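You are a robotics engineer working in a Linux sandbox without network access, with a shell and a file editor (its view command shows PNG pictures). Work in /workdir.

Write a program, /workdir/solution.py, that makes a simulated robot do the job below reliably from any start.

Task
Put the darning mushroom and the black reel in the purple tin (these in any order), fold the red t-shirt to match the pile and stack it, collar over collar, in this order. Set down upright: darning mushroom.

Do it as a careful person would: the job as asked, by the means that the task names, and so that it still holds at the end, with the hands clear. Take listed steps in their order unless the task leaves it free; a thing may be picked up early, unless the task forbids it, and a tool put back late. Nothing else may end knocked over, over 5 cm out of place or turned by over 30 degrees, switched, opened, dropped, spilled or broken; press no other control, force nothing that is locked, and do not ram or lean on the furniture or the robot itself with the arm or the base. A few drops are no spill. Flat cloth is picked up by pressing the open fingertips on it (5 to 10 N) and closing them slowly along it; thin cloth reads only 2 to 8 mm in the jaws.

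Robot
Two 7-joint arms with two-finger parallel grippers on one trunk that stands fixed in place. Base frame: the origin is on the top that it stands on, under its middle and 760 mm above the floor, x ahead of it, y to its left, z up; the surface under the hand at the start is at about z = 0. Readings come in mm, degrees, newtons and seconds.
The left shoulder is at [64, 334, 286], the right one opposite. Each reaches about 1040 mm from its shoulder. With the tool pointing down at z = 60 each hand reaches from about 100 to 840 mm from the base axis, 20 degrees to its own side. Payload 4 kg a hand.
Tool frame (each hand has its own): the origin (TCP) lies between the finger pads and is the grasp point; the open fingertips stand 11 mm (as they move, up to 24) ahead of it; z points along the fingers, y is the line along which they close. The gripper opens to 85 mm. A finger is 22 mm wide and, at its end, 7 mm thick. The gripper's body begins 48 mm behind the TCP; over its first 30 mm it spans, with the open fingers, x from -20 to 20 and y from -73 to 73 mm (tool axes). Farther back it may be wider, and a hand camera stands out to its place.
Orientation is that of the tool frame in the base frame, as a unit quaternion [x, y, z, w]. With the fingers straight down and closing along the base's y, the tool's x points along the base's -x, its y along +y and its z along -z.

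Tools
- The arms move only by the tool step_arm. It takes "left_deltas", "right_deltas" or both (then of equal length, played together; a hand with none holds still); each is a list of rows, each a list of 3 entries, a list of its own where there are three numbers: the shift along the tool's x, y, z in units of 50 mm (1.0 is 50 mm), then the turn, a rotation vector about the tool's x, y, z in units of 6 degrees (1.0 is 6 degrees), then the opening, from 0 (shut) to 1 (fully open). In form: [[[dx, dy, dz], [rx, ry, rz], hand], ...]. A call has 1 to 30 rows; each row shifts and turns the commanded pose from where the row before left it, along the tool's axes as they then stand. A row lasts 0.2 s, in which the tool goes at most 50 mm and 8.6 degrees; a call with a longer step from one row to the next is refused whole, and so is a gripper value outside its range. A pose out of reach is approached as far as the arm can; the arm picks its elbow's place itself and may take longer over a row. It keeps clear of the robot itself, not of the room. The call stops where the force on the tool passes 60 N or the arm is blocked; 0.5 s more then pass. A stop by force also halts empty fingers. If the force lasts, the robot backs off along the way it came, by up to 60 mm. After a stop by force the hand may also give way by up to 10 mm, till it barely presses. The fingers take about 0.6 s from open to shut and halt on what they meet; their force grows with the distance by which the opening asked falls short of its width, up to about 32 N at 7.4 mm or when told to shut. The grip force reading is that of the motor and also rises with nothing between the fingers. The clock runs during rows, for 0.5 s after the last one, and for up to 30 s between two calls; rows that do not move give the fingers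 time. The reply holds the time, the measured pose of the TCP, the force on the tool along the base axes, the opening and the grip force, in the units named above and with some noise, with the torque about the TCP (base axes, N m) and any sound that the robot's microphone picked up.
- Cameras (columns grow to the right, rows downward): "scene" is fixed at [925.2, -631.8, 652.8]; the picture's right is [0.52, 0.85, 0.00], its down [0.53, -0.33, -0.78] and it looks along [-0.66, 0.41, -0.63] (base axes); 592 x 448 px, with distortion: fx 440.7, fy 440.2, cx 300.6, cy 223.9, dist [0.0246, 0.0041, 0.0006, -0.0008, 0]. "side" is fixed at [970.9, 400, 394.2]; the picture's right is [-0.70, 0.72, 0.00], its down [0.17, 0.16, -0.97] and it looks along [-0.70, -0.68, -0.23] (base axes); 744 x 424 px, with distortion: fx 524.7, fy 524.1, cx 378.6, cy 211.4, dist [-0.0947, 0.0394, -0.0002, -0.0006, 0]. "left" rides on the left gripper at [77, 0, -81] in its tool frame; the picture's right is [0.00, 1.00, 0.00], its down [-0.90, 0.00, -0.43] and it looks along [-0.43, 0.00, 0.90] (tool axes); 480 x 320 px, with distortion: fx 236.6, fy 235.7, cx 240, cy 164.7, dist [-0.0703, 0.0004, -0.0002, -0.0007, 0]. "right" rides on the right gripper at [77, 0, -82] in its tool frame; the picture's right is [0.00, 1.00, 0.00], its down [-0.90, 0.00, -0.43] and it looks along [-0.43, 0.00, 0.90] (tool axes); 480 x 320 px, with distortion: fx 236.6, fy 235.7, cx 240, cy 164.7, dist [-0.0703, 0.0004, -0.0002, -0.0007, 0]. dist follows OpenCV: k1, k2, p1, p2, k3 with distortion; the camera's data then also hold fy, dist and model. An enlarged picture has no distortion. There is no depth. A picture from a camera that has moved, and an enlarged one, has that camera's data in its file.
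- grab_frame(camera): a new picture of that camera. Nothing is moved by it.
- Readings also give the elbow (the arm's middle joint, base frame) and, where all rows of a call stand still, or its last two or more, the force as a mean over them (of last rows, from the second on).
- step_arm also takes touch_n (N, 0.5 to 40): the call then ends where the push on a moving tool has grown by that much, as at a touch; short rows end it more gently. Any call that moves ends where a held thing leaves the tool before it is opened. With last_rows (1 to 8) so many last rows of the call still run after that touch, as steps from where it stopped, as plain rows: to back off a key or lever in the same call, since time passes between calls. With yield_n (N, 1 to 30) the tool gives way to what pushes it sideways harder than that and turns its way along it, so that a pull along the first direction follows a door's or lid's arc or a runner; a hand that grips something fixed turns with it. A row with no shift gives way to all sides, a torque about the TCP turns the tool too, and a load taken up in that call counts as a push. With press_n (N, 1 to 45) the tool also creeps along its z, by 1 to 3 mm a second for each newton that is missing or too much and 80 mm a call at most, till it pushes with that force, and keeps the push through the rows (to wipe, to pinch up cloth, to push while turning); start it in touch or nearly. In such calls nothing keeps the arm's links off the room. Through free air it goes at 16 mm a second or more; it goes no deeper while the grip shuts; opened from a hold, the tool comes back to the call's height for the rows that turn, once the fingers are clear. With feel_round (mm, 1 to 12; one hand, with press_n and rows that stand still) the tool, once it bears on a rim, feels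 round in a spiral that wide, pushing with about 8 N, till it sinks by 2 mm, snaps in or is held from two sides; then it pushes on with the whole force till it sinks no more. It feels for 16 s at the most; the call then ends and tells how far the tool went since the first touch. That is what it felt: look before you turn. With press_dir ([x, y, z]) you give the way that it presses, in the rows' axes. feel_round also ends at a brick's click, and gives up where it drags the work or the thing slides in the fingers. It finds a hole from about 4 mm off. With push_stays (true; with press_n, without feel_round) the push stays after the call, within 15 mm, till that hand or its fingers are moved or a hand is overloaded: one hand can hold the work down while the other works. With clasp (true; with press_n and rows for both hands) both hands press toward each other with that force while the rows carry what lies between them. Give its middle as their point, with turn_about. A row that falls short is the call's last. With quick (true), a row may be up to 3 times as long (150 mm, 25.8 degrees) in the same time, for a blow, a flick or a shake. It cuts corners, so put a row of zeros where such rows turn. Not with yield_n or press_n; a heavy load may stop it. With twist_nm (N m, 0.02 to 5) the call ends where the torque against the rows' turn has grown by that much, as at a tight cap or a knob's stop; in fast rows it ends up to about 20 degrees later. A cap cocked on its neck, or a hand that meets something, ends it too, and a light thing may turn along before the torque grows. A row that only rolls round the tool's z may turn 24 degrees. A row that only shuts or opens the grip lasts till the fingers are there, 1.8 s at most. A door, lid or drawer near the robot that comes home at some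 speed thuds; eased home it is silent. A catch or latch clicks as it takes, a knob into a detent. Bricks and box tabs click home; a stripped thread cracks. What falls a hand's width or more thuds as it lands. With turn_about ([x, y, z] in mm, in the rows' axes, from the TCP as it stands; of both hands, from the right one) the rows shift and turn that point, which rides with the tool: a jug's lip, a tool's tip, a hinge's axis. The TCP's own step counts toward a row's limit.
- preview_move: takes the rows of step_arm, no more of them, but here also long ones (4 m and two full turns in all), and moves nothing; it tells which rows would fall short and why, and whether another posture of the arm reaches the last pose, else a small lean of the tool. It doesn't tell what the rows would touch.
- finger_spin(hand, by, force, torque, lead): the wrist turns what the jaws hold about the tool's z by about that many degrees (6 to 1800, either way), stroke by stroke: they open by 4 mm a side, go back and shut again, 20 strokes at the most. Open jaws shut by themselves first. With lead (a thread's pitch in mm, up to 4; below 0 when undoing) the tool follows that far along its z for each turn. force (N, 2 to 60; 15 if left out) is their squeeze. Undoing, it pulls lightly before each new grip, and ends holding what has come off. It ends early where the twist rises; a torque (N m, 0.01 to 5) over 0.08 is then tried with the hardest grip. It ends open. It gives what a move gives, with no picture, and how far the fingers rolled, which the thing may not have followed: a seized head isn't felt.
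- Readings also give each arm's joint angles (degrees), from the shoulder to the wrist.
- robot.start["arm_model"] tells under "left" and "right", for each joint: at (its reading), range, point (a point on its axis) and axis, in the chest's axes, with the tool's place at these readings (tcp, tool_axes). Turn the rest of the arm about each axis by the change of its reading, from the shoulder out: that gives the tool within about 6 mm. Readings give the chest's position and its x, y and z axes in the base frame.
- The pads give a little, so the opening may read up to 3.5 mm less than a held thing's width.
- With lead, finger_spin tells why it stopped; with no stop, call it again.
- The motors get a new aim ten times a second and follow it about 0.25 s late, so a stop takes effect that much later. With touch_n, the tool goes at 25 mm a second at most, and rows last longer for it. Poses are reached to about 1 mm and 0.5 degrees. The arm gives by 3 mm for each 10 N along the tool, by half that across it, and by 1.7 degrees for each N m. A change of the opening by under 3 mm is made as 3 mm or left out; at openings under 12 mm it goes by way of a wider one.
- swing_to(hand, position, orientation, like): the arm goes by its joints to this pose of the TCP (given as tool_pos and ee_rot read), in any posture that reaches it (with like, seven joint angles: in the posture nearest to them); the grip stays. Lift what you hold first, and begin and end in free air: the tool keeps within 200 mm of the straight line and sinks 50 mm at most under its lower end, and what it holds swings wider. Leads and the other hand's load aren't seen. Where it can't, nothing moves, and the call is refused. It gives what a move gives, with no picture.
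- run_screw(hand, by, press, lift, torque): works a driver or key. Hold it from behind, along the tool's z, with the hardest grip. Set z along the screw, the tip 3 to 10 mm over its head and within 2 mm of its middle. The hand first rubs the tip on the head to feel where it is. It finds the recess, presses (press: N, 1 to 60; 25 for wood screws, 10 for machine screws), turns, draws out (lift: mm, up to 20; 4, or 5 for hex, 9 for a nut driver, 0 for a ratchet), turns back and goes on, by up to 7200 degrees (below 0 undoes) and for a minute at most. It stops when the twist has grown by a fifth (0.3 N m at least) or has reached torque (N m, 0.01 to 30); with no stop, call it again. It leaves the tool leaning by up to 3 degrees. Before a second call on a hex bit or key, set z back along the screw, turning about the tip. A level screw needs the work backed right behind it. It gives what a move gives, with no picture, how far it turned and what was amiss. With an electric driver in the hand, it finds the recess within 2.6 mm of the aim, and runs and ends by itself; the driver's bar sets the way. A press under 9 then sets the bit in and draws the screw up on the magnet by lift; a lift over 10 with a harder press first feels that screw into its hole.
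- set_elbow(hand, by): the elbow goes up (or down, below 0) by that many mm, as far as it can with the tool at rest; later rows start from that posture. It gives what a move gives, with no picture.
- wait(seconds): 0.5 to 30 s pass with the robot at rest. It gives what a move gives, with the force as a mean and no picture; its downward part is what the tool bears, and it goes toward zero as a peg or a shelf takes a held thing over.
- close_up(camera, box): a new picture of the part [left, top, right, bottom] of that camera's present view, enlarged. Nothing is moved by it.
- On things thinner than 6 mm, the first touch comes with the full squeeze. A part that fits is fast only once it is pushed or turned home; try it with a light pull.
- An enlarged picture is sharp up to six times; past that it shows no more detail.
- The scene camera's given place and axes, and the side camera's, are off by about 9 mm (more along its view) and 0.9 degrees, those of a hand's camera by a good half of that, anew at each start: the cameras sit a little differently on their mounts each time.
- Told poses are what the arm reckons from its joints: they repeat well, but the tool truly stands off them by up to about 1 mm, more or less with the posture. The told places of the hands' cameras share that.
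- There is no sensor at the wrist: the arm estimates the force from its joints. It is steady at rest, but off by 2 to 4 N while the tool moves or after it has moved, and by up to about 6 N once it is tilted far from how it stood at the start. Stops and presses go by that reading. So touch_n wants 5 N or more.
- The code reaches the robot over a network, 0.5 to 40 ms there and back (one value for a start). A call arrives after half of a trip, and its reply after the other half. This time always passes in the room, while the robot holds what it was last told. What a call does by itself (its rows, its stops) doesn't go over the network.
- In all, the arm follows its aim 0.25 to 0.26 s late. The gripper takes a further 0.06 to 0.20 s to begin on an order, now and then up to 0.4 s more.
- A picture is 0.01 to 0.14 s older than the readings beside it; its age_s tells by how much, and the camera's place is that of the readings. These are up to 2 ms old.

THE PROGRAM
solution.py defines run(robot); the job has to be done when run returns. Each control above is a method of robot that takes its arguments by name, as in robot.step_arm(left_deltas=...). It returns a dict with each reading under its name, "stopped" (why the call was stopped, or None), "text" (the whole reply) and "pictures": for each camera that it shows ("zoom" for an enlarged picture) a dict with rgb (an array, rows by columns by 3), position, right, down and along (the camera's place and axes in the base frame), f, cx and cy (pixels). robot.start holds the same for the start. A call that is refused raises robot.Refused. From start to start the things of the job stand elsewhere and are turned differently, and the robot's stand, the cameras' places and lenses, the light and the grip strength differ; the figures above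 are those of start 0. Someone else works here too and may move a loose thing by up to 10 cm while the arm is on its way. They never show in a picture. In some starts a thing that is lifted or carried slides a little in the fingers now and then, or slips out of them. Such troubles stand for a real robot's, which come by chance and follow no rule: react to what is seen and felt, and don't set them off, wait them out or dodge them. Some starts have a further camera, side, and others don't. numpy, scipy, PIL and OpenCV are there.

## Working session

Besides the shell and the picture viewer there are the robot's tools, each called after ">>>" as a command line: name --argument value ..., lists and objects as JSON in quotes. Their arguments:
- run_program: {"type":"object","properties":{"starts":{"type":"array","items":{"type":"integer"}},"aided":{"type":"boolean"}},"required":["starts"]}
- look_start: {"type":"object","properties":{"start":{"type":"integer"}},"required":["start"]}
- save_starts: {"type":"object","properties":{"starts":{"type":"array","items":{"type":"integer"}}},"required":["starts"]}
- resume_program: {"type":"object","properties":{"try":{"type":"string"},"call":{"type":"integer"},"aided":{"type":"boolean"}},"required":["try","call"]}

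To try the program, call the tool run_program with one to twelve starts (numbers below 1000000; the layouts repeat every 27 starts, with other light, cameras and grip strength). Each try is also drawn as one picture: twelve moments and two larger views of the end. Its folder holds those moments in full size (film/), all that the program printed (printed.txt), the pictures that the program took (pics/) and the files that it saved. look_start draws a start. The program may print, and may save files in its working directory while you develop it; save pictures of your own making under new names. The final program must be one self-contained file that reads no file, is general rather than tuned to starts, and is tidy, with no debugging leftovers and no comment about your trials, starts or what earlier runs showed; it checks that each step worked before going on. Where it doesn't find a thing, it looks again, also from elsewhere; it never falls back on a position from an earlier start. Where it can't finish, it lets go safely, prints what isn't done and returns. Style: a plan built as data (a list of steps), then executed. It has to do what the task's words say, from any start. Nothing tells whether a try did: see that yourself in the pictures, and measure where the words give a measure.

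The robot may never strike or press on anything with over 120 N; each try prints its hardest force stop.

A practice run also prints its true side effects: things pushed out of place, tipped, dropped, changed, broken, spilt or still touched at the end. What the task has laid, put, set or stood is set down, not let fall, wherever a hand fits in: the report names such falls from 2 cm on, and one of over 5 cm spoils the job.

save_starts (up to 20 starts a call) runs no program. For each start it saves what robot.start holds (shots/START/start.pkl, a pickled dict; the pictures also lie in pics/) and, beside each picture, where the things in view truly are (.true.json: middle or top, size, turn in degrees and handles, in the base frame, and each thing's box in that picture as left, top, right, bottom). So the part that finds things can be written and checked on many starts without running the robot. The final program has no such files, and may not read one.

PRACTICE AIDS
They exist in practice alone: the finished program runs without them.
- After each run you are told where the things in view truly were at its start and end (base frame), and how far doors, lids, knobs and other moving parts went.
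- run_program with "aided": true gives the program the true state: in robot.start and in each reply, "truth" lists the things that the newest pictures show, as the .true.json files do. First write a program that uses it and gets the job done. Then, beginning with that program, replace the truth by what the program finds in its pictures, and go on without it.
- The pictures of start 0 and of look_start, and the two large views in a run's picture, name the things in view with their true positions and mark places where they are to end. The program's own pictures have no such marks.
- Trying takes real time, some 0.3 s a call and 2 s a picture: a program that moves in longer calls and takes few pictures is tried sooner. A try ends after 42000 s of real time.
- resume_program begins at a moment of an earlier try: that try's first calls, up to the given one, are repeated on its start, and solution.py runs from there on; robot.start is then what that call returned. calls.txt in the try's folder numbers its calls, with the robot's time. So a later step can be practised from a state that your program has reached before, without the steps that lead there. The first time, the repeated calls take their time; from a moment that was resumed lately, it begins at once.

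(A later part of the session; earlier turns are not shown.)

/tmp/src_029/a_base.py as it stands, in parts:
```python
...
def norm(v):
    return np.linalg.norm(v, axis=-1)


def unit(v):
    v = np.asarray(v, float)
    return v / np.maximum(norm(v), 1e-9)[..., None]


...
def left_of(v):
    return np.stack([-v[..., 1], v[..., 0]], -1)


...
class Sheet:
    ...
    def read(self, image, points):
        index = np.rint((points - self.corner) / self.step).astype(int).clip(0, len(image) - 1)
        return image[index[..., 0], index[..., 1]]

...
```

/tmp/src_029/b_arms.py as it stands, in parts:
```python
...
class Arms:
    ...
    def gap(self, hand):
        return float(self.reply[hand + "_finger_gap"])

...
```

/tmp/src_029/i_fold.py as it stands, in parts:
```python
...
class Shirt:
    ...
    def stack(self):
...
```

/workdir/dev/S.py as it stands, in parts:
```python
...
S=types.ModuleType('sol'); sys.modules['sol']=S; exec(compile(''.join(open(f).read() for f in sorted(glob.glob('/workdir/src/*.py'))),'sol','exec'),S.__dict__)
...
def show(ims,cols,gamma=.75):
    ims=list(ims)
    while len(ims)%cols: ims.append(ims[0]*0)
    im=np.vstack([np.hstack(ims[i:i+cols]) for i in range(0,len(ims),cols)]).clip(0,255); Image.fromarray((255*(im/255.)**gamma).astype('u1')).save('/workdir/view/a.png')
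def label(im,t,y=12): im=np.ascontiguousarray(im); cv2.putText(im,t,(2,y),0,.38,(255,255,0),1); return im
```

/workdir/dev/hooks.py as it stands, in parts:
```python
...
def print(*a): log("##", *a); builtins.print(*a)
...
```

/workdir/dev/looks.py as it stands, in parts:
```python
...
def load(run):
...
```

View /workdir/view/a.png

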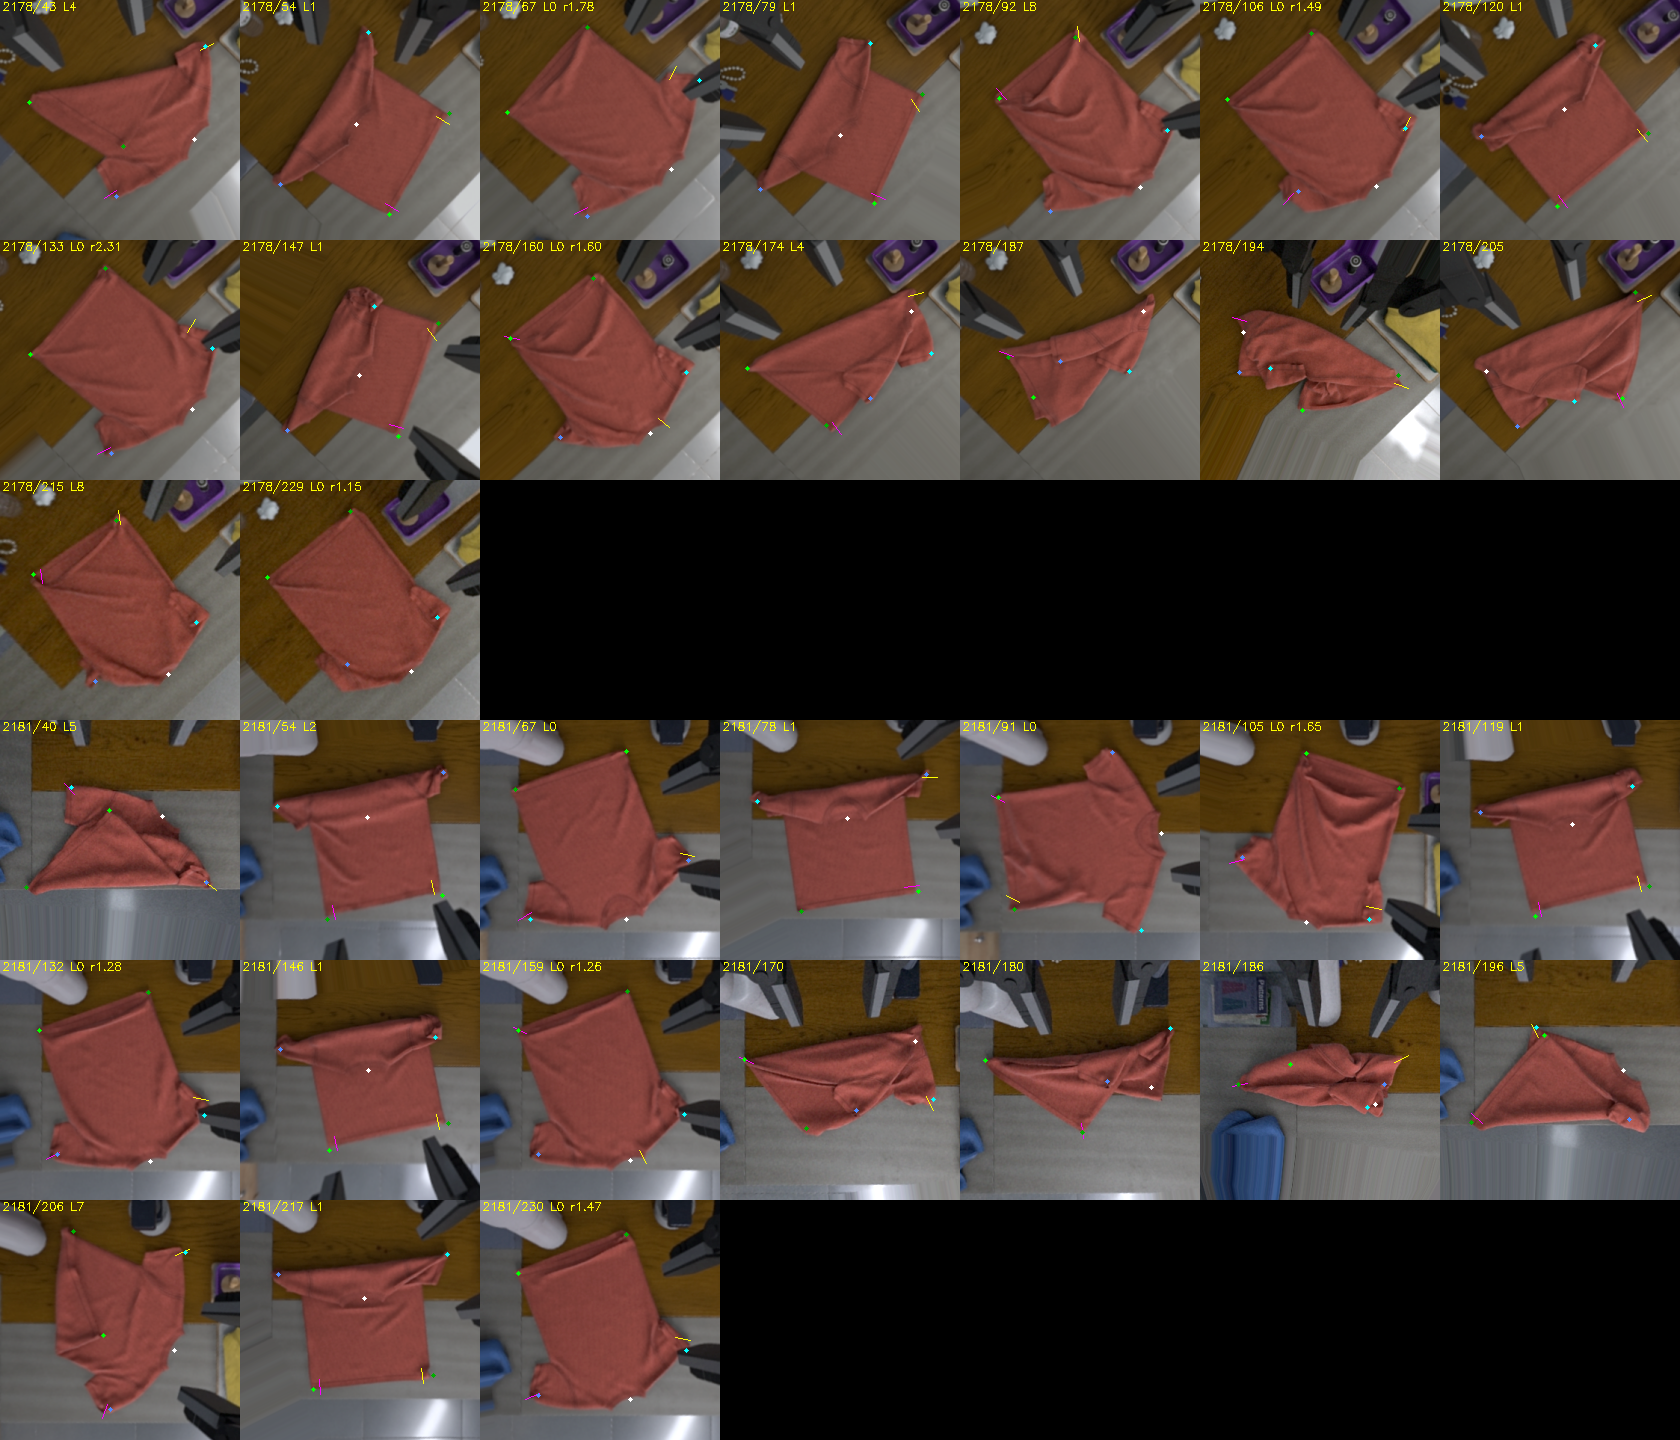

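```bash
cd /workdir; cat dev/pics.py; awk '/LOOK p119/,/LOOK p132/' runs/029_start2181/log.txt | cut -c1-260; echo; awk '/LOOK p149/,/LOOK p162/' runs/029_start2171/log.txt | cut -c1-260; ls runs/029_start2181 | sed -n '120,150p'
```

```text
# pics.py RUN start:n,n,... [start:n..] : raw pictures side by side (480x320 each)
import sys; sys.path.insert(0,'/workdir/dev')
from S import *
ims=[]; W=int(os.environ.get('W',400)); H=W*2//3
for a in sys.argv[2:]:
    s,ns=a.split(':')
    for n in ns.split(','):
        f=glob.glob(f'/workdir/runs/{sys.argv[1]}_start{s}/p{int(n):03d}_*.pkl')[0]; p=pickle.load(open(f,'rb')); im=p['rgb'].astype('f4')
        if 'scene' in f and os.environ.get('CROP'):
            l,t,w=map(int,os.environ['CROP'].split(',')); im=im[t:t+w*2//3,l:l+w]
        im=im*min(3,120/np.percentile(im,75))
        ims.append(label(cv2.resize(im,(W,H),interpolation=cv2.INTER_AREA if im.shape[1]>W else cv2.INTER_CUBIC).clip(0,255).astype('u1'),s+' '+os.path.basename(f)[:-4]))
show(ims,int(os.environ.get('C',4)),.8)
LOOK p119_look_left.pkl t=476.3 wall=8291 spread 0.70 truth [[513, -232, 11], [433, 74, 4], [167, 28, 22], [237, -377, 11], [269, -133, 6]] 0.72 26.0
LIE (1, [480, -83], -166, 0.6, [('hem', 1), ('hem', -1), ('cuff', 1), ('cuff', -1)])
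TRY relayings
CHOSE cost 2.8 span 292 left [408, 41] in -166 -> [98, -126, 16] right [476, -224] in -166 -> [198, -400, 16] stroke -160 cpu 0.5
  . ready t=481.5 swing [19s] l [428 47 180 -76 -3 -1] F[-1 0 -2] g40.1 j[34 28 -2 90 -2 64 40] like[36 28 0 90 0 64 40]
  . ready t=486.7 swing [18s] r [494 -219 180 -76 -3 -1] F[1 0 0] g30.0 j[14 27 0 92 0 64 -90] like[14 27 0 92 0 65 -90]
  . ready t=487.9 n3 [5s] l [428 46 69 -76 -3 -1] F[0 0 0] g40.1 j[34 37 -3 98 -1 47 40] | r [495 -219 68 -76 -3 -1] F[0 1 1] g40.3 j[15 36 1 100 -1 47 -90] 
  PREVIEW 22 every row is in reach
PINCH {'left': (2.0, 0.5), 'right': (2.0, 0.5)}
CORR p120_pinch_left.pkl [8, 6]
CORR p121_pinch_right.pkl [10, 7]
  . pinch t=489.0 n2 [3s] l [435 52 30 -76 -3 -1] F[0 0 0] g40.1 j[33 41 -3 99 -1 42 42] | r [505 -212 30 -76 -3 -1] F[1 1 2] g40.3 j[15 41 1 99 -1 43 -90] 
  . pinch t=491.3 n7 [63s] l [436 52 1 -76 0 0] F[0 1 1] g40.1 j[36 43 -1 102 1 35 39] | r [506 -212 1 -76 0 0] F[-1 -1 1] g40.3 j[15 43 1 103 -2 34 -90] 
  ! stopped in row 7 (left hand): the force on the tool changed by as much as was asked; the commanded pose now lies on the row's line, as far along as the tool got
  . pinch t=492.2 n2 [36s] l [436 52 0 -76 0 0] F[-1 1 8] g40.3 j[35 43 -1 102 1 35 39] 
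  . pinch t=492.9 n1 [28s] r [505 -212 0 -76 0 0] F[0 1 9] g40.8 j[15 43 1 103 -1 34 -89] 
  . pinch t=494.3 n4 [51s] l [437 53 1 -76 -6 -2] F[0 2 7] g40.8 j[30 46 -5 97 -2 42 44] | r [506 -212 0 -76 -5 -1] F[-1 1 5] g40.8 j[16 46 1 97 -2 44 -89] 
SEAT {'left': [2.5, -0.1], 'right': [2.1, -0.3]}
  . pinch t=496.6 n9 [103s] l [421 48 2 -76 -14 -4] F[0 -1 6] g2.4 j[24 49 -10 92 -5 50 48] | r [490 -216 2 -76 -14 -4] F[2 0 7] g3.6 j[16 49 2 89 -2 56 -89] 
TIPS shut left z[2.6, 0.2] cmd[-0.5, -2.8] pitch 14.8 lean 0 F6 g2.4 | right z[2.3, -0.4] cmd[-0.9, -3.2] pitch 14.4 lean 0 F7 g3.6
  . stretch t=498.0 n4 [61s] l [418 48 80 -76 -14 -4] F[0 0 -1] g2.4 j[24 41 -10 90 -5 60 47] | r [487 -216 79 -76 -14 -4] F[0 0 0] g2.4 j[16 42 2 87 -2 66 -89] 
  . stretch t=499.0 n2 [41s] l [416 57 79 -76 -15 -4] F[-1 -3 0] g2.4 j[23 40 -10 91 -5 59 47] | r [489 -225 79 -76 -15 -4] F[-1 2 0] g2.4 j[15 42 3 86 -2 66 -88] 
STRETCH 292 -> 292
  . carry t=503.6 n19 [185s] l [500 21 359 -70 5 -5] F[0 -2 -1] g2.4 j[31 26 -6 60 2 87 34] | r [600 -253 360 -70 11 0] F[0 2 1] g2.4 j[11 24 3 63 0 82 -78] 
  . carry t=507.7 n18 [103s] l [99 -127 17 -70 -19 6] F[0 -2 0] g2.4 j[61 50 -20 92 -3 51 -4] | r [198 -401 15 -70 -12 34] F[0 3 -2] g2.4 j[-51 42 1 130 -16 44 -3] 
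  . letgo t=511.1 n11 [63s] l [66 -137 82 -70 -19 6] F[0 -2 -1] g30.5 j[64 43 -21 90 -4 58 -8] | r [167 -414 82 -70 -12 33] F[0 0 -1] g30.5 j[-54 30 5 130 -11 55 -2] 
  . look t=512.7 n3 [5s] l [66 -137 180 -70 -19 6] F[-1 0 0] g30.5 j[64 36 -22 83 -6 72 -11] | r [167 -414 180 -70 -12 34] F[1 1 -2] g30.5 j[-52 16 6 124 -8 76 -7] 
  . look t=515.1 swing [8s] l [297 -121 483 -76 8 -15] F[0 -1 -1] g30.5 j[62 16 0 53 0 93 14] like[62 16 0 54 0 93 14]
  . look t=516.1 swing [4s] r [166 -413 180 -70 -12 34] F[0 0 -1] g30.5 j[-59 16 -3 124 -7 75 -10] like[-57 16 0 124 0 75 -13]
  . look t=517.1 n1 [3s] l [298 -120 482 -76 8 -15] F[0 -1 -1] g40.3 j[62 16 0 54 0 93 14] | r [166 -413 180 -70 -12 34] F[0 1 -1] g30.5 j[-59 16 -3 124 -7 75 -10] 
  . look t=518.4 swing [4s] l [280 -119 481 -80 5 -18] F[0 0 0] g40.3 j[60 14 -2 57 -3 91 18] like[61 14 0 57 0 91 19]
  . look t=520.2 swing [6s] l [251 -72 478 -81 8 -24] F[0 0 -1] g40.3 j[59 0 -3 76 -4 79 19] like[62 0 0 76 0 79 18]
  . look t=521.4 swing [4s] l [251 -72 478 -81 8 -23] F[0 0 -1] g40.3 j[59 0 -3 76 -4 79 19] like[62 0 0 76 0 79 18]
LOOK p132_look_left.pkl t=521.4 wall=9127 spread 0.93 truth [[174, -418, 5], [75, -126, 10], [401, 23, 19], [506, -368, 6], [524, -121, 2]] 0.96 23.0

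LOOK p149_look_left.pkl t=674.3 wall=12136 spread 0.65 truth [[549, -437, 11], [496, -122, 2], [273, -196, 20], [225, -539, 4], [344, -317, 6]] 0.67 37.0
LIE (1, [536, -284], -175, 1.9, [('hem', 1), ('hem', -1), ('cuff', 1)])
TRY relayings
CHOSE cost 2.0 span 292 left [474, -145] in -175 -> [138, -179, 14] right [519, -417] in -175 -> [138, -471, 15] stroke -180 cpu 0.1
  . ready t=678.1 swing [11s] l [494 -143 181 -85 -3 -7] F[-3 0 -3] g40.0 j[42 48 -5 52 -3 77 41] like[44 48 0 52 0 77 41]
  . ready t=684.8 swing [20s] r [539 -416 180 -85 -3 0] F[0 0 -1] g30.1 j[-9 31 1 84 0 68 -75] like[-10 31 0 84 0 68 -76]
  . ready t=686.0 n3 [5s] l [493 -143 68 -85 -3 0] F[-2 0 -1] g40.0 j[45 58 -2 52 0 72 39] | r [539 -416 68 -85 -3 0] F[1 1 -1] g40.3 j[-10 40 0 92 1 51 -76] 
  PREVIEW 22 every row is in reach
PINCH {'left': (2.0, 0.5), 'right': (2.0, 0.5)}
CORR p150_pinch_left.pkl [-1, 2]
CORR p151_pinch_right.pkl [3, -2]
  . pinch t=687.1 n2 [3s] l [493 -142 31 -85 -3 0] F[1 0 -1] g40.0 j[45 60 -3 54 0 67 39] | r [542 -417 31 -85 -3 0] F[1 0 -1] g40.3 j[-10 44 0 93 1 47 -76] 
  . pinch t=689.0 n7 [35s] l [493 -142 1 -85 0 0] F[-1 2 4] g40.0 j[47 61 -2 59 2 60 37] | r [542 -418 0 -85 0 0] F[0 0 6] g40.6 j[-10 45 0 97 0 38 -75] 
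  . pinch t=690.4 n4 [39s] l [495 -142 0 -85 -6 0] F[1 1 8] g40.6 j[43 65 -4 50 -1 69 41] | r [542 -417 -2 -85 -6 0] F[2 1 1] g40.3 j[-9 49 1 90 1 48 -76] 
SEAT {'left': [2.8, -0.9], 'right': [2.3, -2.6]}
  . pinch t=692.7 n9 [83s] l [479 -143 2 -85 -14 -1] F[3 1 9] g2.6 j[40 69 -7 43 -4 78 43] | r [526 -419 2 -85 -15 -1] F[3 2 2] g3.2 j[-7 52 3 83 2 60 -77] 
TIPS shut left z[2.3, -0.0] cmd[-0.2, -2.5] pitch 14.2 lean 0 F9 g2.6 | right z[2.4, -0.2] cmd[-0.7, -3.1] pitch 14.6 lean 0 F2 g3.2
  . stretch t=694.1 n4 [43s] l [474 -143 76 -85 -15 -8] F[0 0 -2] g1.9 j[37 60 -9 50 -8 76 46] | r [524 -419 80 -85 -15 -1] F[1 1 -1] g3.2 j[-8 45 2 80 2 69 -77] 
  . stretch t=695.2 n2 [26s] l [473 -137 79 -85 -15 -8] F[0 -2 -1] g1.9 j[36 59 -9 52 -9 76 46] | r [525 -424 79 -85 -15 -1] F[1 3 -2] g3.2 j[-8 45 2 80 2 70 -77] 
STRETCH 292 -> 292
  . carry t=699.7 n19 [112s] l [565 -178 359 -94 21 -18] F[-3 -2 -3] g1.9 j[45 36 -4 48 7 68 46] | r [565 -471 360 -95 11 0] F[2 0 -3] g3.2 j[-17 21 2 67 -4 82 -76] 
  . carry t=704.6 n18 [142s] l [138 -180 14 -94 -9 -12] F[-1 -2 -1] g1.6 j[64 44 -14 103 -4 26 24] | r [138 -471 15 -94 2 30] F[3 1 0] g3.2 j[-79 39 -1 132 -12 39 -5] 
  . letgo t=708.1 n12 [72s] l [104 -180 79 -94 -9 -12] F[-2 -2 -2] g29.4 j[68 36 -15 102 -5 33 19] | r [104 -471 81 -95 3 30] F[2 0 -1] g30.1 j[-82 27 3 131 -8 52 -3] 
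  . look t=709.5 n3 [20s] l [104 -179 180 -94 -9 -12] F[0 0 -3] g29.4 j[67 27 -16 95 -5 49 17] | r [104 -471 180 -95 3 30] F[1 -1 -2] g30.1 j[-81 12 5 124 -6 73 -6] 
  . look t=712.3 swing [39s] l [305 -183 477 -96 5 -23] F[-3 -1 -1] g29.4 j[57 20 -6 52 -5 85 34] like[60 19 0 52 0 86 36]
  . look t=713.2 swing [12s] r [104 -471 180 -95 3 30] F[2 0 -2] g30.1 j[-84 13 1 124 -5 73 -7] like[-84 13 0 124 0 73 -10]
  . look t=714.1 n1 [14s] l [304 -183 476 -96 5 -23] F[-3 -1 -1] g39.7 j[57 20 -6 52 -5 85 34] | r [104 -471 180 -95 3 30] F[1 0 -2] g30.1 j[-84 13 1 124 -5 73 -7] 
  . look t=716.0 swing [28s] l [258 -188 476 -84 7 -23] F[-4 -1 -1] g39.7 j[65 16 -5 58 0 82 15] like[68 16 0 58 0 82 16]
  . look t=717.1 swing [16s] l [245 -197 475 -85 7 -24] F[-2 0 -2] g39.7 j[68 16 -2 58 -1 81 15] like[70 16 0 57 0 82 15]
  . look t=718.9 swing [29s] l [256 -200 477 -100 4 -23] F[-3 0 -3] g39.7 j[63 19 -5 52 -4 85 32] like[66 19 0 52 0 86 34]
LOOK p162_look_left.pkl t=718.9 wall=12902 spread 0.91 truth [[106, -486, 7], [110, -178, 10], [469, -155, 19], [451, -553, 11], [532, -316, 2]] 0.95 22.0
p093_pinch_left.note
p093_pinch_left.pkl
p094_pinch_right.note
p094_pinch_right.pkl
p095_pinch_left.pkl
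p096_pinch_right.pkl
p097_letgo_scene.pkl
p098_letgo_left.pkl
p099_letgo_right.pkl
p100_letgo_left.pkl
p101_letgo_right.pkl
p102_look_left.pkl
p103_look_left.pkl
p104_look_left.pkl
p105_look_left.note
p105_look_left.pkl
p106_face_zleft.note
p106_face_zleft.pkl
p107_pinch_left.note
p107_pinch_left.pkl
p108_pinch_right.note
p108_pinch_right.pkl
p109_pinch_left.pkl
p110_pinch_right.pkl
p111_letgo_scene.pkl
p112_letgo_left.pkl
p113_letgo_right.pkl
p114_letgo_left.pkl
p115_letgo_right.pkl
p116_look_left.pkl
p117_look_left.pkl
```

```bash
cd /workdir; ls runs/029_start2181 | grep -E 'p1(2[2-9]|3[0-2])'; W=480 C=3 python3 dev/pics.py 029 2181:124,125,126,127,128,132 2171:154,155,156
```

```text
p122_pinch_left.pkl
p123_pinch_right.pkl
p124_letgo_scene.pkl
p125_letgo_left.pkl
p126_letgo_right.pkl
p127_letgo_left.pkl
p128_letgo_right.pkl
p129_look_left.pkl
p130_look_left.pkl
p131_look_left.pkl
p132_look_left.note
p132_look_left.pkl
```

View /workdir/view/a.png

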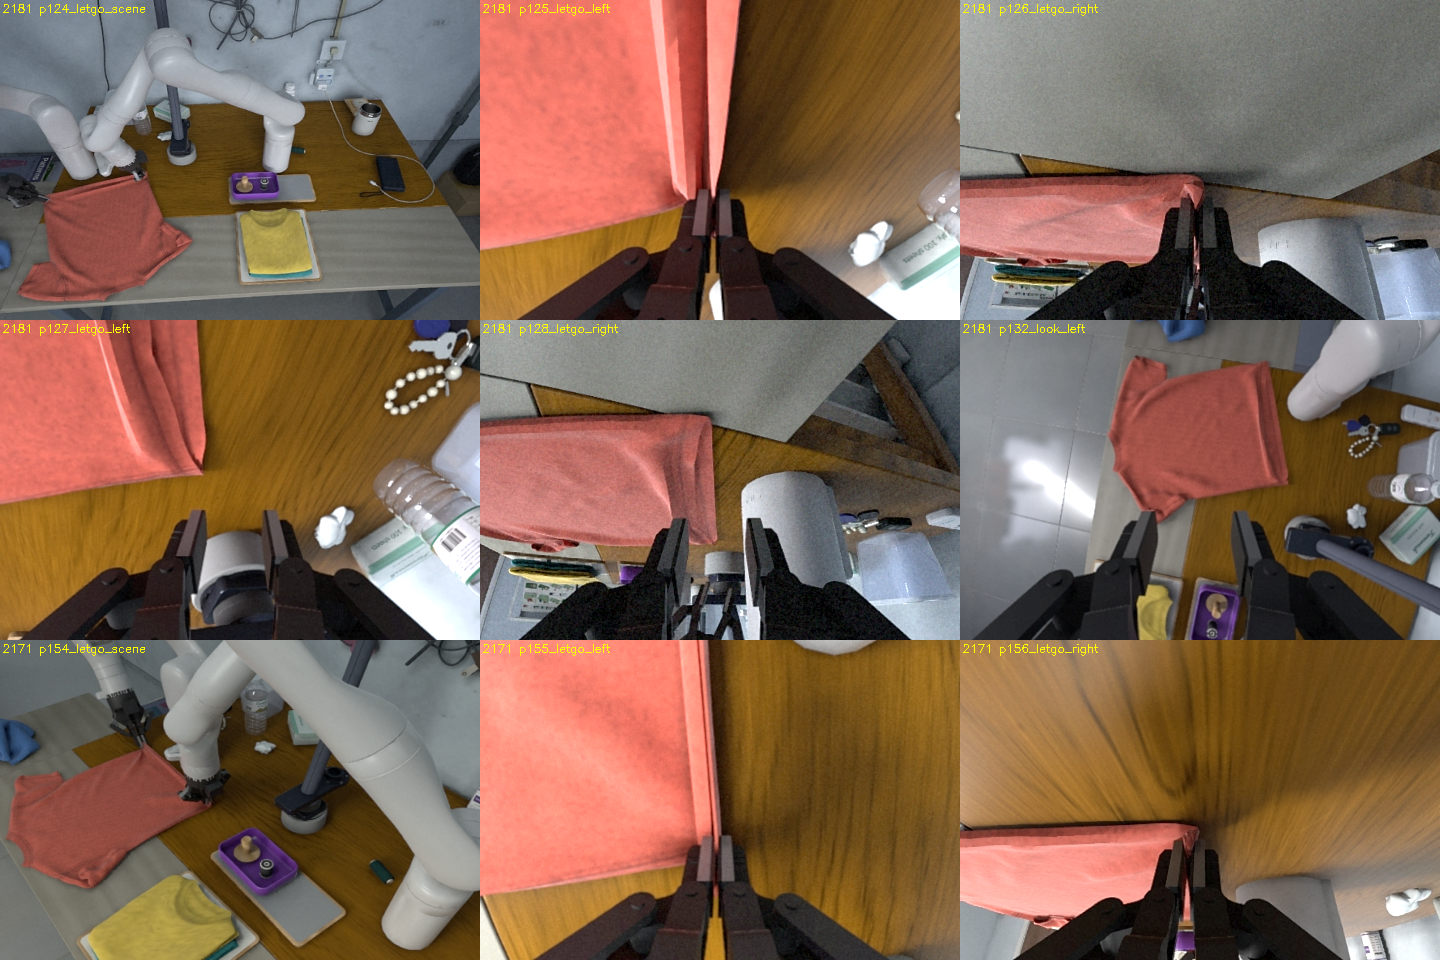

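```bash
cd /workdir; ls runs | sed 's/_start.*//' | sort | uniq -c | tail -8; cat > dev/hems.py <<'E'
# hems.py RUN.. : all hem relays with numbers and the result near the hem
import sys; sys.path.insert(0,'/workdir/dev')
from looks import *
import re
ims=[]; k=0
for run in sys.argv[1:]:
  L=load(run)
  for a,b in zip(L,L[1:]):
    if a['start']!=b['start']: continue
    log=open(f'/workdir/runs/{run}_start{a["start"]}/log.txt').read()
    part=log[log.index('LOOK p%03d'%a['n']):log.index('LOOK p%03d'%b['n'])]
    st=re.findall(r'STRETCH (\d+) -> (\d+)',part)
    if not st or st[-1][0]!='292': continue
    pos={}; gap={}
    pre=part[:part.rindex('STRETCH')]
    for l in pre.split('\n'):
        if l.startswith('  . pinch'):
            for h,v,g in re.findall(r'([lr]) \[([^\]]*)\] F\[[^\]]*\] g(\S+)',l): pos[h]=np.array(v.split(),float); gap[h]=float(g)
    ch=re.findall(r'CHOSE cost.*',part)[-1]; sp=[np.array(eval(x),float) for x in re.findall(r'(?:left|right) (\[.*?\]) in',ch)]
    T=a['truth']
    if max(min(np.linalg.norm(T[i,:2]-s) for i in (0,1)) for s in sp)>70: continue
    last=[l for l in part.split('\n') if l.startswith('  . carry')][-1]; end={h:np.array(v.split(),float) for h,v in re.findall(r'([lr]) \[([^\]]*)\] F',last)}
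    fs=[l for l in part.split('\n') if l.startswith('  . stretch')][-1]; F=[np.linalg.norm(np.array(v.split(),float)[:2]) for v in re.findall(r'F\[([^\]]*)\]',fs)]
    d0=np.linalg.norm(pos['l'][:2]-pos['r'][:2]); d1=np.linalg.norm(end['l'][:2]-end['r'][:2]); u=S.unit(end['l'][:2]-end['r'][:2]); u0=S.unit(pos['l'][:2]-pos['r'][:2])
    lean0=[pos[h][4:6]@u0 for h in 'lr']; lean1=[end[h][4:6]@u for h in 'lr']
    corner=[min(np.linalg.norm(T[i,:2]-pos[h][:2]) for i in (0,1)) for h in 'lr']
    B=b['truth']; mid=(B[0,:2]+B[1,:2])/2; ax=S.unit(S.left_of(B[1,:2]-B[0,:2])); ax*=np.sign(ax@(B[4,:2]-mid))
    pitch1=[end[h][4:6]@ax for h in 'lr']
    length=(B[4,:2]-mid)@ax
    print(k,run,a['start'],a['n'],'d0 %.0f d1 %.0f hem0 %.0f hem1 %.0f'%(d0,d1,np.linalg.norm(T[0,:2]-T[1,:2]),np.linalg.norm(B[0,:2]-B[1,:2])),'gaps',gap['l'],gap['r'],'F',np.round(F).tolist(),'corner',np.round(corner).tolist(),'lean',np.round(lean0).tolist(),np.round(lean1).tolist(),'pitch',np.round(pitch1).tolist(),'len %.0f'%length)
    px=200; g=np.stack(np.meshgrid(np.linspace(-40,480,px),np.linspace(-260,260,px),indexing='ij'),-1); P=mid+g[...,:1]*ax+g[...,1:]*S.left_of(ax)
    m=((P-b['centre']+440)/2).astype('f4'); im=cv2.remap(b['rgb'],m[...,1],m[...,0],cv2.INTER_LINEAR).astype('f4'); im*=130/np.median(im[60:140,60:140,0])
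    ims.append(label(im.clip(0,255).astype('u1'),f"{k} {a['start']} d{d0:.0f}>{d1:.0f} l{length:.0f}",10)); k+=1
show(ims,9,.8)
E
python3 dev/hems.py 027 029
```

```text
      1 022
      1 023
      1 024
      1 025
      1 026
     12 027
      1 028
     12 029
0 027 1080 50 d0 278 d1 292 hem0 319 hem1 324 gaps 4.8 2.1 F [4.0, 2.0] corner [30.0, 19.0] lean [-6.0, -18.0] [-42.0, -29.0] pitch [-1.0, -22.0] len 427
1 027 1080 63 d0 285 d1 292 hem0 324 hem1 323 gaps 4.0 2.5 F [7.0, 1.0] corner [32.0, 23.0] lean [-49.0, -36.0] [-42.0, -29.0] pitch [-1.0, -22.0] len 428
2 027 1080 77 d0 285 d1 291 hem0 323 hem1 317 gaps 3.2 3.2 F [5.0, 2.0] corner [34.0, 21.0] lean [-48.0, -36.0] [-42.0, -29.0] pitch [-2.0, -22.0] len 424
3 027 1080 91 d0 275 d1 293 hem0 317 hem1 316 gaps 2.9 2.5 F [6.0, 2.0] corner [32.0, 22.0] lean [-49.0, -38.0] [-42.0, -29.0] pitch [1.0, -21.0] len 417
4 027 1080 103 d0 280 d1 292 hem0 316 hem1 311 gaps 2.9 2.9 F [6.0, 2.0] corner [25.0, 22.0] lean [-49.0, -37.0] [-42.0, -30.0] pitch [1.0, -20.0] len 413
5 027 1080 117 d0 268 d1 294 hem0 311 hem1 309 gaps 3.6 2.1 F [7.0, 2.0] corner [27.0, 24.0] lean [-49.0, -38.0] [-42.0, -30.0] pitch [0.0, -20.0] len 413
6 027 1080 131 d0 271 d1 289 hem0 309 hem1 311 gaps 2.9 2.5 F [6.0, 3.0] corner [26.0, 21.0] lean [-48.0, -37.0] [-42.0, -30.0] pitch [0.0, -20.0] len 411
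7 027 1080 206 d0 286 d1 293 hem0 318 hem1 309 gaps 3.2 2.9 F [4.0, 0.0] corner [23.0, 31.0] lean [38.0, -8.0] [-10.0, -6.0] pitch [-2.0, -13.0] len 423
8 027 1082 78 d0 275 d1 293 hem0 319 hem1 309 gaps 2.4 2.9 F [2.0, 3.0] corner [29.0, 35.0] lean [-0.0, 0.0] [-0.0, -24.0] pitch [-16.0, -8.0] len 426
9 027 1083 53 d0 267 d1 291 hem0 302 hem1 298 gaps 2.0 2.6 F [4.0, 4.0] corner [29.0, 20.0] lean [-6.0, -11.0] [-36.0, -35.0] pitch [1.0, -24.0] len 423
10 027 1083 64 d0 272 d1 291 hem0 298 hem1 296 gaps 2.6 2.0 F [3.0, 2.0] corner [26.0, 21.0] lean [-36.0, -43.0] [-36.0, -34.0] pitch [-2.0, -25.0] len 420
11 027 1083 76 d0 272 d1 289 hem0 296 hem1 299 gaps 6.9 2.3 F [3.0, 2.0] corner [21.0, 17.0] lean [-43.0, -41.0] [-37.0, -34.0] pitch [1.0, -24.0] len 419
12 027 1083 89 d0 273 d1 293 hem0 299 hem1 306 gaps 3.6 2.0 F [2.0, 1.0] corner [28.0, 16.0] lean [-36.0, -43.0] [-36.0, -35.0] pitch [0.0, -25.0] len 422
13 027 1083 168 d0 233 d1 254 hem0 239 hem1 256 gaps 4.3 3.3 F [2.0, 4.0] corner [23.0, 30.0] lean [22.0, 8.0] [-25.0, -5.0] pitch [-16.0, -7.0] len 429
14 027 1084 50 d0 277 d1 292 hem0 319 hem1 309 gaps 2.9 2.3 F [2.0, 3.0] corner [37.0, 20.0] lean [-24.0, -17.0] [-11.0, -6.0] pitch [-9.0, 0.0] len 422
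15 027 1084 143 d0 272 d1 282 hem0 299 hem1 304 gaps 2.3 4.9 F [2.0, 1.0] corner [22.0, 31.0] lean [0.0, -0.0] [-18.0, 0.0] pitch [-8.0, 0.0] len 422
16 027 1085 58 d0 256 d1 293 hem0 228 hem1 219 gaps 2.3 3.0 F [3.0, 2.0] corner [18.0, 25.0] lean [25.0, -13.0] [0.0, -29.0] pitch [-10.0, -19.0] len 415
17 027 1085 95 d0 287 d1 286 hem0 272 hem1 262 gaps 1.9 2.7 F [2.0, 0.0] corner [14.0, 24.0] lean [21.0, -10.0] [0.0, -28.0] pitch [-10.0, -19.0] len 417
18 027 1085 106 d0 264 d1 290 hem0 262 hem1 268 gaps 4.6 2.7 F [1.0, 3.0] corner [14.0, 23.0] lean [6.0, -32.0] [12.0, -26.0] pitch [0.0, -27.0] len 423
19 027 1087 64 d0 288 d1 293 hem0 306 hem1 315 gaps 4.1 4.3 F [1.0, 1.0] corner [17.0, 21.0] lean [19.0, -33.0] [12.0, -26.0] pitch [-0.0, -26.0] len 423
20 027 1088 39 d0 244 d1 291 hem0 281 hem1 298 gaps 2.9 3.5 F [4.0, 2.0] corner [21.0, 22.0] lean [-18.0, -0.0] [-23.0, 0.0] pitch [0.0, 0.0] len 417
21 027 1088 52 d0 261 d1 290 hem0 298 hem1 299 gaps 2.3 3.5 F [4.0, 2.0] corner [28.0, 27.0] lean [-36.0, -0.0] [-24.0, -18.0] pitch [-7.0, -7.0] len 419
22 027 1088 93 d0 269 d1 292 hem0 305 hem1 307 gaps 4.3 2.3 F [3.0, 3.0] corner [33.0, 25.0] lean [-17.0, 1.0] [-18.0, 0.0] pitch [-6.0, 0.0] len 421
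23 027 1088 186 d0 271 d1 293 hem0 303 hem1 302 gaps 3.2 3.5 F [3.0, 1.0] corner [32.0, 28.0] lean [-25.0, -1.0] [-24.0, 0.0] pitch [0.0, 0.0] len 411
24 027 1088 196 d0 289 d1 288 hem0 302 hem1 275 gaps 4.9 2.0 F [1.0, 1.0] corner [22.0, 42.0] lean [-24.0, 2.0] [-48.0, -36.0] pitch [7.0, -19.0] len 408
25 027 1091 49 d0 261 d1 291 hem0 302 hem1 318 gaps 3.6 2.0 F [4.0, 2.0] corner [26.0, 28.0] lean [0.0, 43.0] [-12.0, 30.0] pitch [-8.0, -8.0] len 420
26 027 1091 172 d0 271 d1 292 hem0 319 hem1 312 gaps 2.8 3.2 F [3.0, 1.0] corner [35.0, 28.0] lean [-36.0, 0.0] [-12.0, 30.0] pitch [-8.0, -7.0] len 423
27 027 1092 84 d0 265 d1 279 hem0 313 hem1 316 gaps 3.1 4.8 F [3.0, 3.0] corner [36.0, 35.0] lean [-18.0, -1.0] [-25.0, -13.0] pitch [7.0, -14.0] len 422
28 027 1095 50 d0 260 d1 293 hem0 314 hem1 320 gaps 2.5 3.6 F [2.0, 5.0] corner [39.0, 27.0] lean [-13.0, 0.0] [-11.0, -6.0] pitch [-0.0, -0.0] len 427
29 027 1095 63 d0 274 d1 292 hem0 320 hem1 316 gaps 2.5 3.6 F [1.0, 4.0] corner [32.0, 30.0] lean [-22.0, 0.0] [-15.0, 6.0] pitch [-10.0, -8.0] len 426
30 027 1095 77 d0 264 d1 275 hem0 316 hem1 317 gaps 5.3 4.8 F [2.0, 4.0] corner [33.0, 30.0] lean [-37.0, -5.0] [-18.0, -5.0] pitch [-8.0, -3.0] len 428
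31 027 1095 123 d0 277 d1 292 hem0 319 hem1 271 gaps 1.7 3.9 F [2.0, 6.0] corner [38.0, 24.0] lean [-13.0, -18.0] [-11.0, 0.0] pitch [-6.0, -8.0] len 428
32 027 1095 150 d0 276 d1 294 hem0 321 hem1 295 gaps 5.3 2.8 F [2.0, 3.0] corner [57.0, 22.0] lean [-29.0, -22.0] [-4.0, -6.0] pitch [-16.0, -0.0] len 387
33 027 1095 163 d0 288 d1 288 hem0 295 hem1 280 gaps 6.4 3.6 F [1.0, 2.0] corner [12.0, 21.0] lean [-8.0, -5.0] [-16.0, 5.0] pitch [-8.0, -9.0] len 400
34 027 1096 42 d0 260 d1 279 hem0 303 hem1 317 gaps 2.8 5.6 F [4.0, 3.0] corner [27.0, 25.0] lean [0.0, 0.0] [0.0, -5.0] pitch [0.0, -8.0] len 420
35 027 1096 55 d0 284 d1 290 hem0 317 hem1 309 gaps 2.8 4.4 F [1.0, 4.0] corner [23.0, 30.0] lean [18.0, 0.0] [5.0, 30.0] pitch [-16.0, -16.0] len 417
36 027 1096 78 d0 287 d1 288 hem0 317 hem1 298 gaps 3.2 6.0 F [1.0, 2.0] corner [29.0, 16.0] lean [-38.0, -24.0] [35.0, 30.0] pitch [-10.0, -12.0] len 416
37 027 1100 62 d0 261 d1 292 hem0 304 hem1 314 gaps 2.5 4.5 F [3.0, 1.0] corner [36.0, 28.0] lean [-30.0, 0.0] [-30.0, -6.0] pitch [1.0, -16.0] len 422
38 027 1100 193 d0 272 d1 290 hem0 305 hem1 300 gaps 3.1 3.9 F [2.0, 2.0] corner [36.0, 22.0] lean [-17.0, -23.0] [-29.0, -6.0] pitch [-0.0, -16.0] len 426
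39 027 1100 220 d0 263 d1 290 hem0 317 hem1 316 gaps 3.6 2.5 F [4.0, 1.0] corner [45.0, 28.0] lean [-18.0, 0.0] [-30.0, -5.0] pitch [-0.0, -16.0] len 426
40 029 2161 84 d0 283 d1 296 hem0 300 hem1 295 gaps 3.1 4.0 F [2.0, 2.0] corner [23.0, 15.0] lean [-6.0, -18.0] [-0.0, -24.0] pitch [-17.0, -16.0] len 422
41 029 2161 110 d0 277 d1 290 hem0 312 hem1 305 gaps 3.6 2.9 F [1.0, 2.0] corner [23.0, 29.0] lean [0.0, 1.0] [-5.0, -29.0] pitch [-16.0, -10.0] len 422
42 029 2161 123 d0 284 d1 287 hem0 305 hem1 302 gaps 4.3 4.3 F [1.0, 1.0] corner [22.0, 16.0] lean [13.0, -33.0] [11.0, -26.0] pitch [-1.0, -28.0] len 423
43 029 2166 40 d0 243 d1 291 hem0 288 hem1 213 gaps 2.4 2.4 F [6.0, 5.0] corner [15.0, 30.0] lean [6.0, 37.0] [36.0, 39.0] pitch [-13.0, -33.0] len 383
44 029 2166 62 d0 271 d1 290 hem0 305 hem1 305 gaps 2.4 2.7 F [4.0, 4.0] corner [27.0, 26.0] lean [-0.0, 1.0] [0.0, 36.0] pitch [-16.0, -0.0] len 420
45 029 2169 43 d0 250 d1 292 hem0 289 hem1 279 gaps 3.0 3.0 F [2.0, 4.0] corner [25.0, 19.0] lean [-29.0, -24.0] [-7.0, -6.0] pitch [8.0, 0.0] len 413
46 029 2169 68 d0 261 d1 290 hem0 313 hem1 296 gaps 2.7 2.3 F [3.0, 4.0] corner [35.0, 24.0] lean [-12.0, -5.0] [-13.0, -17.0] pitch [8.0, -6.0] len 420
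47 029 2169 92 d0 265 d1 292 hem0 306 hem1 291 gaps 2.7 2.3 F [2.0, 2.0] corner [35.0, 20.0] lean [-18.0, -12.0] [-12.0, -17.0] pitch [8.0, -7.0] len 425
48 029 2169 116 d0 262 d1 292 hem0 312 hem1 315 gaps 2.3 1.5 F [3.0, 4.0] corner [38.0, 19.0] lean [-18.0, -17.0] [-13.0, -12.0] pitch [8.0, -8.0] len 432
49 029 2169 129 d0 277 d1 291 hem0 315 hem1 309 gaps 2.7 3.0 F [1.0, 2.0] corner [22.0, 29.0] lean [-11.0, -4.0] [-10.0, -10.0] pitch [3.0, -7.0] len 429
50 029 2170 79 d0 292 d1 292 hem0 293 hem1 293 gaps 2.8 3.8 F [1.0, 1.0] corner [16.0, 21.0] lean [41.0, -20.0] [-13.0, -37.0] pitch [-31.0, -30.0] len 416
51 029 2170 105 d0 279 d1 291 hem0 307 hem1 304 gaps 3.8 3.5 F [3.0, 3.0] corner [22.0, 26.0] lean [0.0, 0.0] [0.0, 35.0] pitch [-16.0, 3.0] len 428
52 029 2170 129 d0 284 d1 292 hem0 320 hem1 307 gaps 3.8 3.1 F [2.0, 4.0] corner [26.0, 26.0] lean [-1.0, 0.0] [0.0, 36.0] pitch [-16.0, 1.0] len 426
53 029 2171 95 d0 294 d1 296 hem0 301 hem1 298 gaps 3.5 2.6 F [5.0, 3.0] corner [17.0, 21.0] lean [37.0, -18.0] [-14.0, 28.0] pitch [-11.0, 3.0] len 407
54 029 2171 109 d0 250 d1 277 hem0 298 hem1 308 gaps 5.8 2.9 F [3.0, 3.0] corner [23.0, 36.0] lean [-16.0, 37.0] [-3.0, 36.0] pitch [-12.0, -4.0] len 412
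55 029 2171 123 d0 249 d1 295 hem0 308 hem1 307 gaps 3.8 4.8 F [4.0, 5.0] corner [34.0, 31.0] lean [-12.0, 36.0] [-0.0, 36.0] pitch [-8.0, 2.0] len 414
56 029 2171 149 d0 280 d1 291 hem0 319 hem1 308 gaps 2.6 3.2 F [2.0, 3.0] corner [27.0, 29.0] lean [1.0, 2.0] [-12.0, 30.0] pitch [-9.0, 2.0] len 424
57 029 2173 41 d0 262 d1 273 hem0 294 hem1 307 gaps 2.4 4.1 F [2.0, 2.0] corner [34.0, 15.0] lean [-17.0, -12.0] [-4.0, -5.0] pitch [-9.0, -19.0] len 419
58 029 2173 68 d0 275 d1 292 hem0 309 hem1 301 gaps 4.1 2.4 F [2.0, 4.0] corner [37.0, 21.0] lean [-18.0, -18.0] [-24.0, -18.0] pitch [-1.0, -8.0] len 424
59 029 2173 95 d0 277 d1 292 hem0 312 hem1 300 gaps 2.4 2.4 F [1.0, 2.0] corner [33.0, 19.0] lean [-17.0, -17.0] [-24.0, -17.0] pitch [-3.0, -10.0] len 416
60 029 2177 64 d0 270 d1 293 hem0 311 hem1 308 gaps 3.9 2.3 F [3.0, 2.0] corner [32.0, 20.0] lean [-24.0, -24.0] [-6.0, -24.0] pitch [0.0, -7.0] len 424
61 029 2177 111 d0 273 d1 292 hem0 318 hem1 310 gaps 2.0 2.3 F [1.0, 1.0] corner [36.0, 23.0] lean [-24.0, -24.0] [-6.0, -24.0] pitch [0.0, -7.0] len 431
62 029 2177 138 d0 275 d1 291 hem0 319 hem1 314 gaps 2.0 2.0 F [2.0, 0.0] corner [34.0, 24.0] lean [-18.0, -24.0] [-6.0, -24.0] pitch [0.0, -7.0] len 416
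63 029 2178 54 d0 273 d1 291 hem0 313 hem1 311 gaps 3.2 3.6 F [2.0, 4.0] corner [38.0, 21.0] lean [-24.0, -24.0] [-30.0, 0.0] pitch [-6.0, 0.0] len 423
64 029 2178 79 d0 278 d1 290 hem0 316 hem1 260 gaps 2.0 3.2 F [4.0, 2.0] corner [41.0, 16.0] lean [-6.0, -11.0] [-19.0, -12.0] pitch [-4.0, 1.0] len 420
65 029 2178 92 d0 239 d1 278 hem0 260 hem1 285 gaps 3.6 2.4 F [3.0, 5.0] corner [7.0, 21.0] lean [-23.0, 1.0] [-16.0, -6.0] pitch [-9.0, 1.0] len 428
66 029 2178 120 d0 277 d1 292 hem0 309 hem1 303 gaps 2.4 2.0 F [4.0, 2.0] corner [33.0, 20.0] lean [-24.0, -18.0] [-31.0, 0.0] pitch [-8.0, 0.0] len 422
67 029 2178 147 d0 276 d1 292 hem0 320 hem1 274 gaps 2.8 2.8 F [4.0, 5.0] corner [42.0, 22.0] lean [-8.0, -6.0] [-16.0, -11.0] pitch [-8.0, 2.0] len 425
68 029 2178 215 d0 252 d1 271 hem0 265 hem1 284 gaps 3.6 3.6 F [4.0, 3.0] corner [8.0, 28.0] lean [-27.0, -3.0] [-16.0, 0.0] pitch [-9.0, 0.0] len 435
69 029 2181 54 d0 273 d1 291 hem0 314 hem1 313 gaps 5.3 3.1 F [3.0, 2.0] corner [36.0, 25.0] lean [0.0, 0.0] [18.0, 36.0] pitch [-16.0, 1.0] len 424
70 029 2181 91 d0 283 d1 292 hem0 303 hem1 265 gaps 2.4 2.4 F [1.0, 2.0] corner [18.0, 26.0] lean [35.0, -17.0] [-0.0, -25.0] pitch [-20.0, -17.0] len 423
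71 029 2181 119 d0 273 d1 291 hem0 316 hem1 308 gaps 2.4 3.6 F [3.0, 2.0] corner [29.0, 28.0] lean [-0.0, -0.0] [12.0, 36.0] pitch [-16.0, -0.0] len 427
72 029 2181 146 d0 279 d1 291 hem0 323 hem1 309 gaps 2.4 2.4 F [3.0, 2.0] corner [28.0, 28.0] lean [0.0, 0.0] [12.0, 36.0] pitch [-16.0, 0.0] len 428
73 029 2181 217 d0 279 d1 292 hem0 322 hem1 306 gaps 5.3 3.6 F [2.0, 1.0] corner [29.0, 29.0] lean [0.0, 1.0] [12.0, 36.0] pitch [-16.0, 0.0] len 418
74 029 2182 66 d0 276 d1 290 hem0 290 hem1 289 gaps 2.4 2.4 F [3.0, 1.0] corner [12.0, 29.0] lean [31.0, -18.0] [-4.0, -28.0] pitch [-23.0, -30.0] len 411
75 029 2182 92 d0 275 d1 291 hem0 305 hem1 295 gaps 2.7 3.2 F [4.0, 0.0] corner [23.0, 26.0] lean [-0.0, -0.0] [18.0, 36.0] pitch [-16.0, 1.0] len 421
76 029 2182 119 d0 276 d1 291 hem0 310 hem1 293 gaps 2.7 3.2 F [2.0, 1.0] corner [21.0, 29.0] lean [-0.0, -0.0] [18.0, 36.0] pitch [-17.0, -1.0] len 419
77 029 2185 53 d0 277 d1 292 hem0 315 hem1 311 gaps 3.6 4.1 F [1.0, 1.0] corner [37.0, 26.0] lean [-18.0, -18.0] [-18.0, 0.0] pitch [1.0, 0.0] len 425
78 029 2185 141 d0 261 d1 291 hem0 291 hem1 287 gaps 2.4 2.0 F [4.0, 3.0] corner [31.0, 20.0] lean [-12.0, -5.0] [-18.0, -11.0] pitch [8.0, -4.0] len 410
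79 029 2185 168 d0 272 d1 292 hem0 305 hem1 288 gaps 3.2 3.2 F [1.0, 0.0] corner [30.0, 19.0] lean [-13.0, -6.0] [-18.0, -11.0] pitch [9.0, -4.0] len 415
80 029 2185 193 d0 270 d1 292 hem0 297 hem1 299 gaps 3.2 3.2 F [3.0, 0.0] corner [27.0, 22.0] lean [-6.0, -6.0] [-18.0, -11.0] pitch [8.0, -4.0] len 414
81 029 2185 220 d0 279 d1 289 hem0 306 hem1 299 gaps 3.2 4.1 F [3.0, 2.0] corner [29.0, 20.0] lean [48.0, -22.0] [-3.0, -15.0] pitch [-19.0, -11.0] len 415
```

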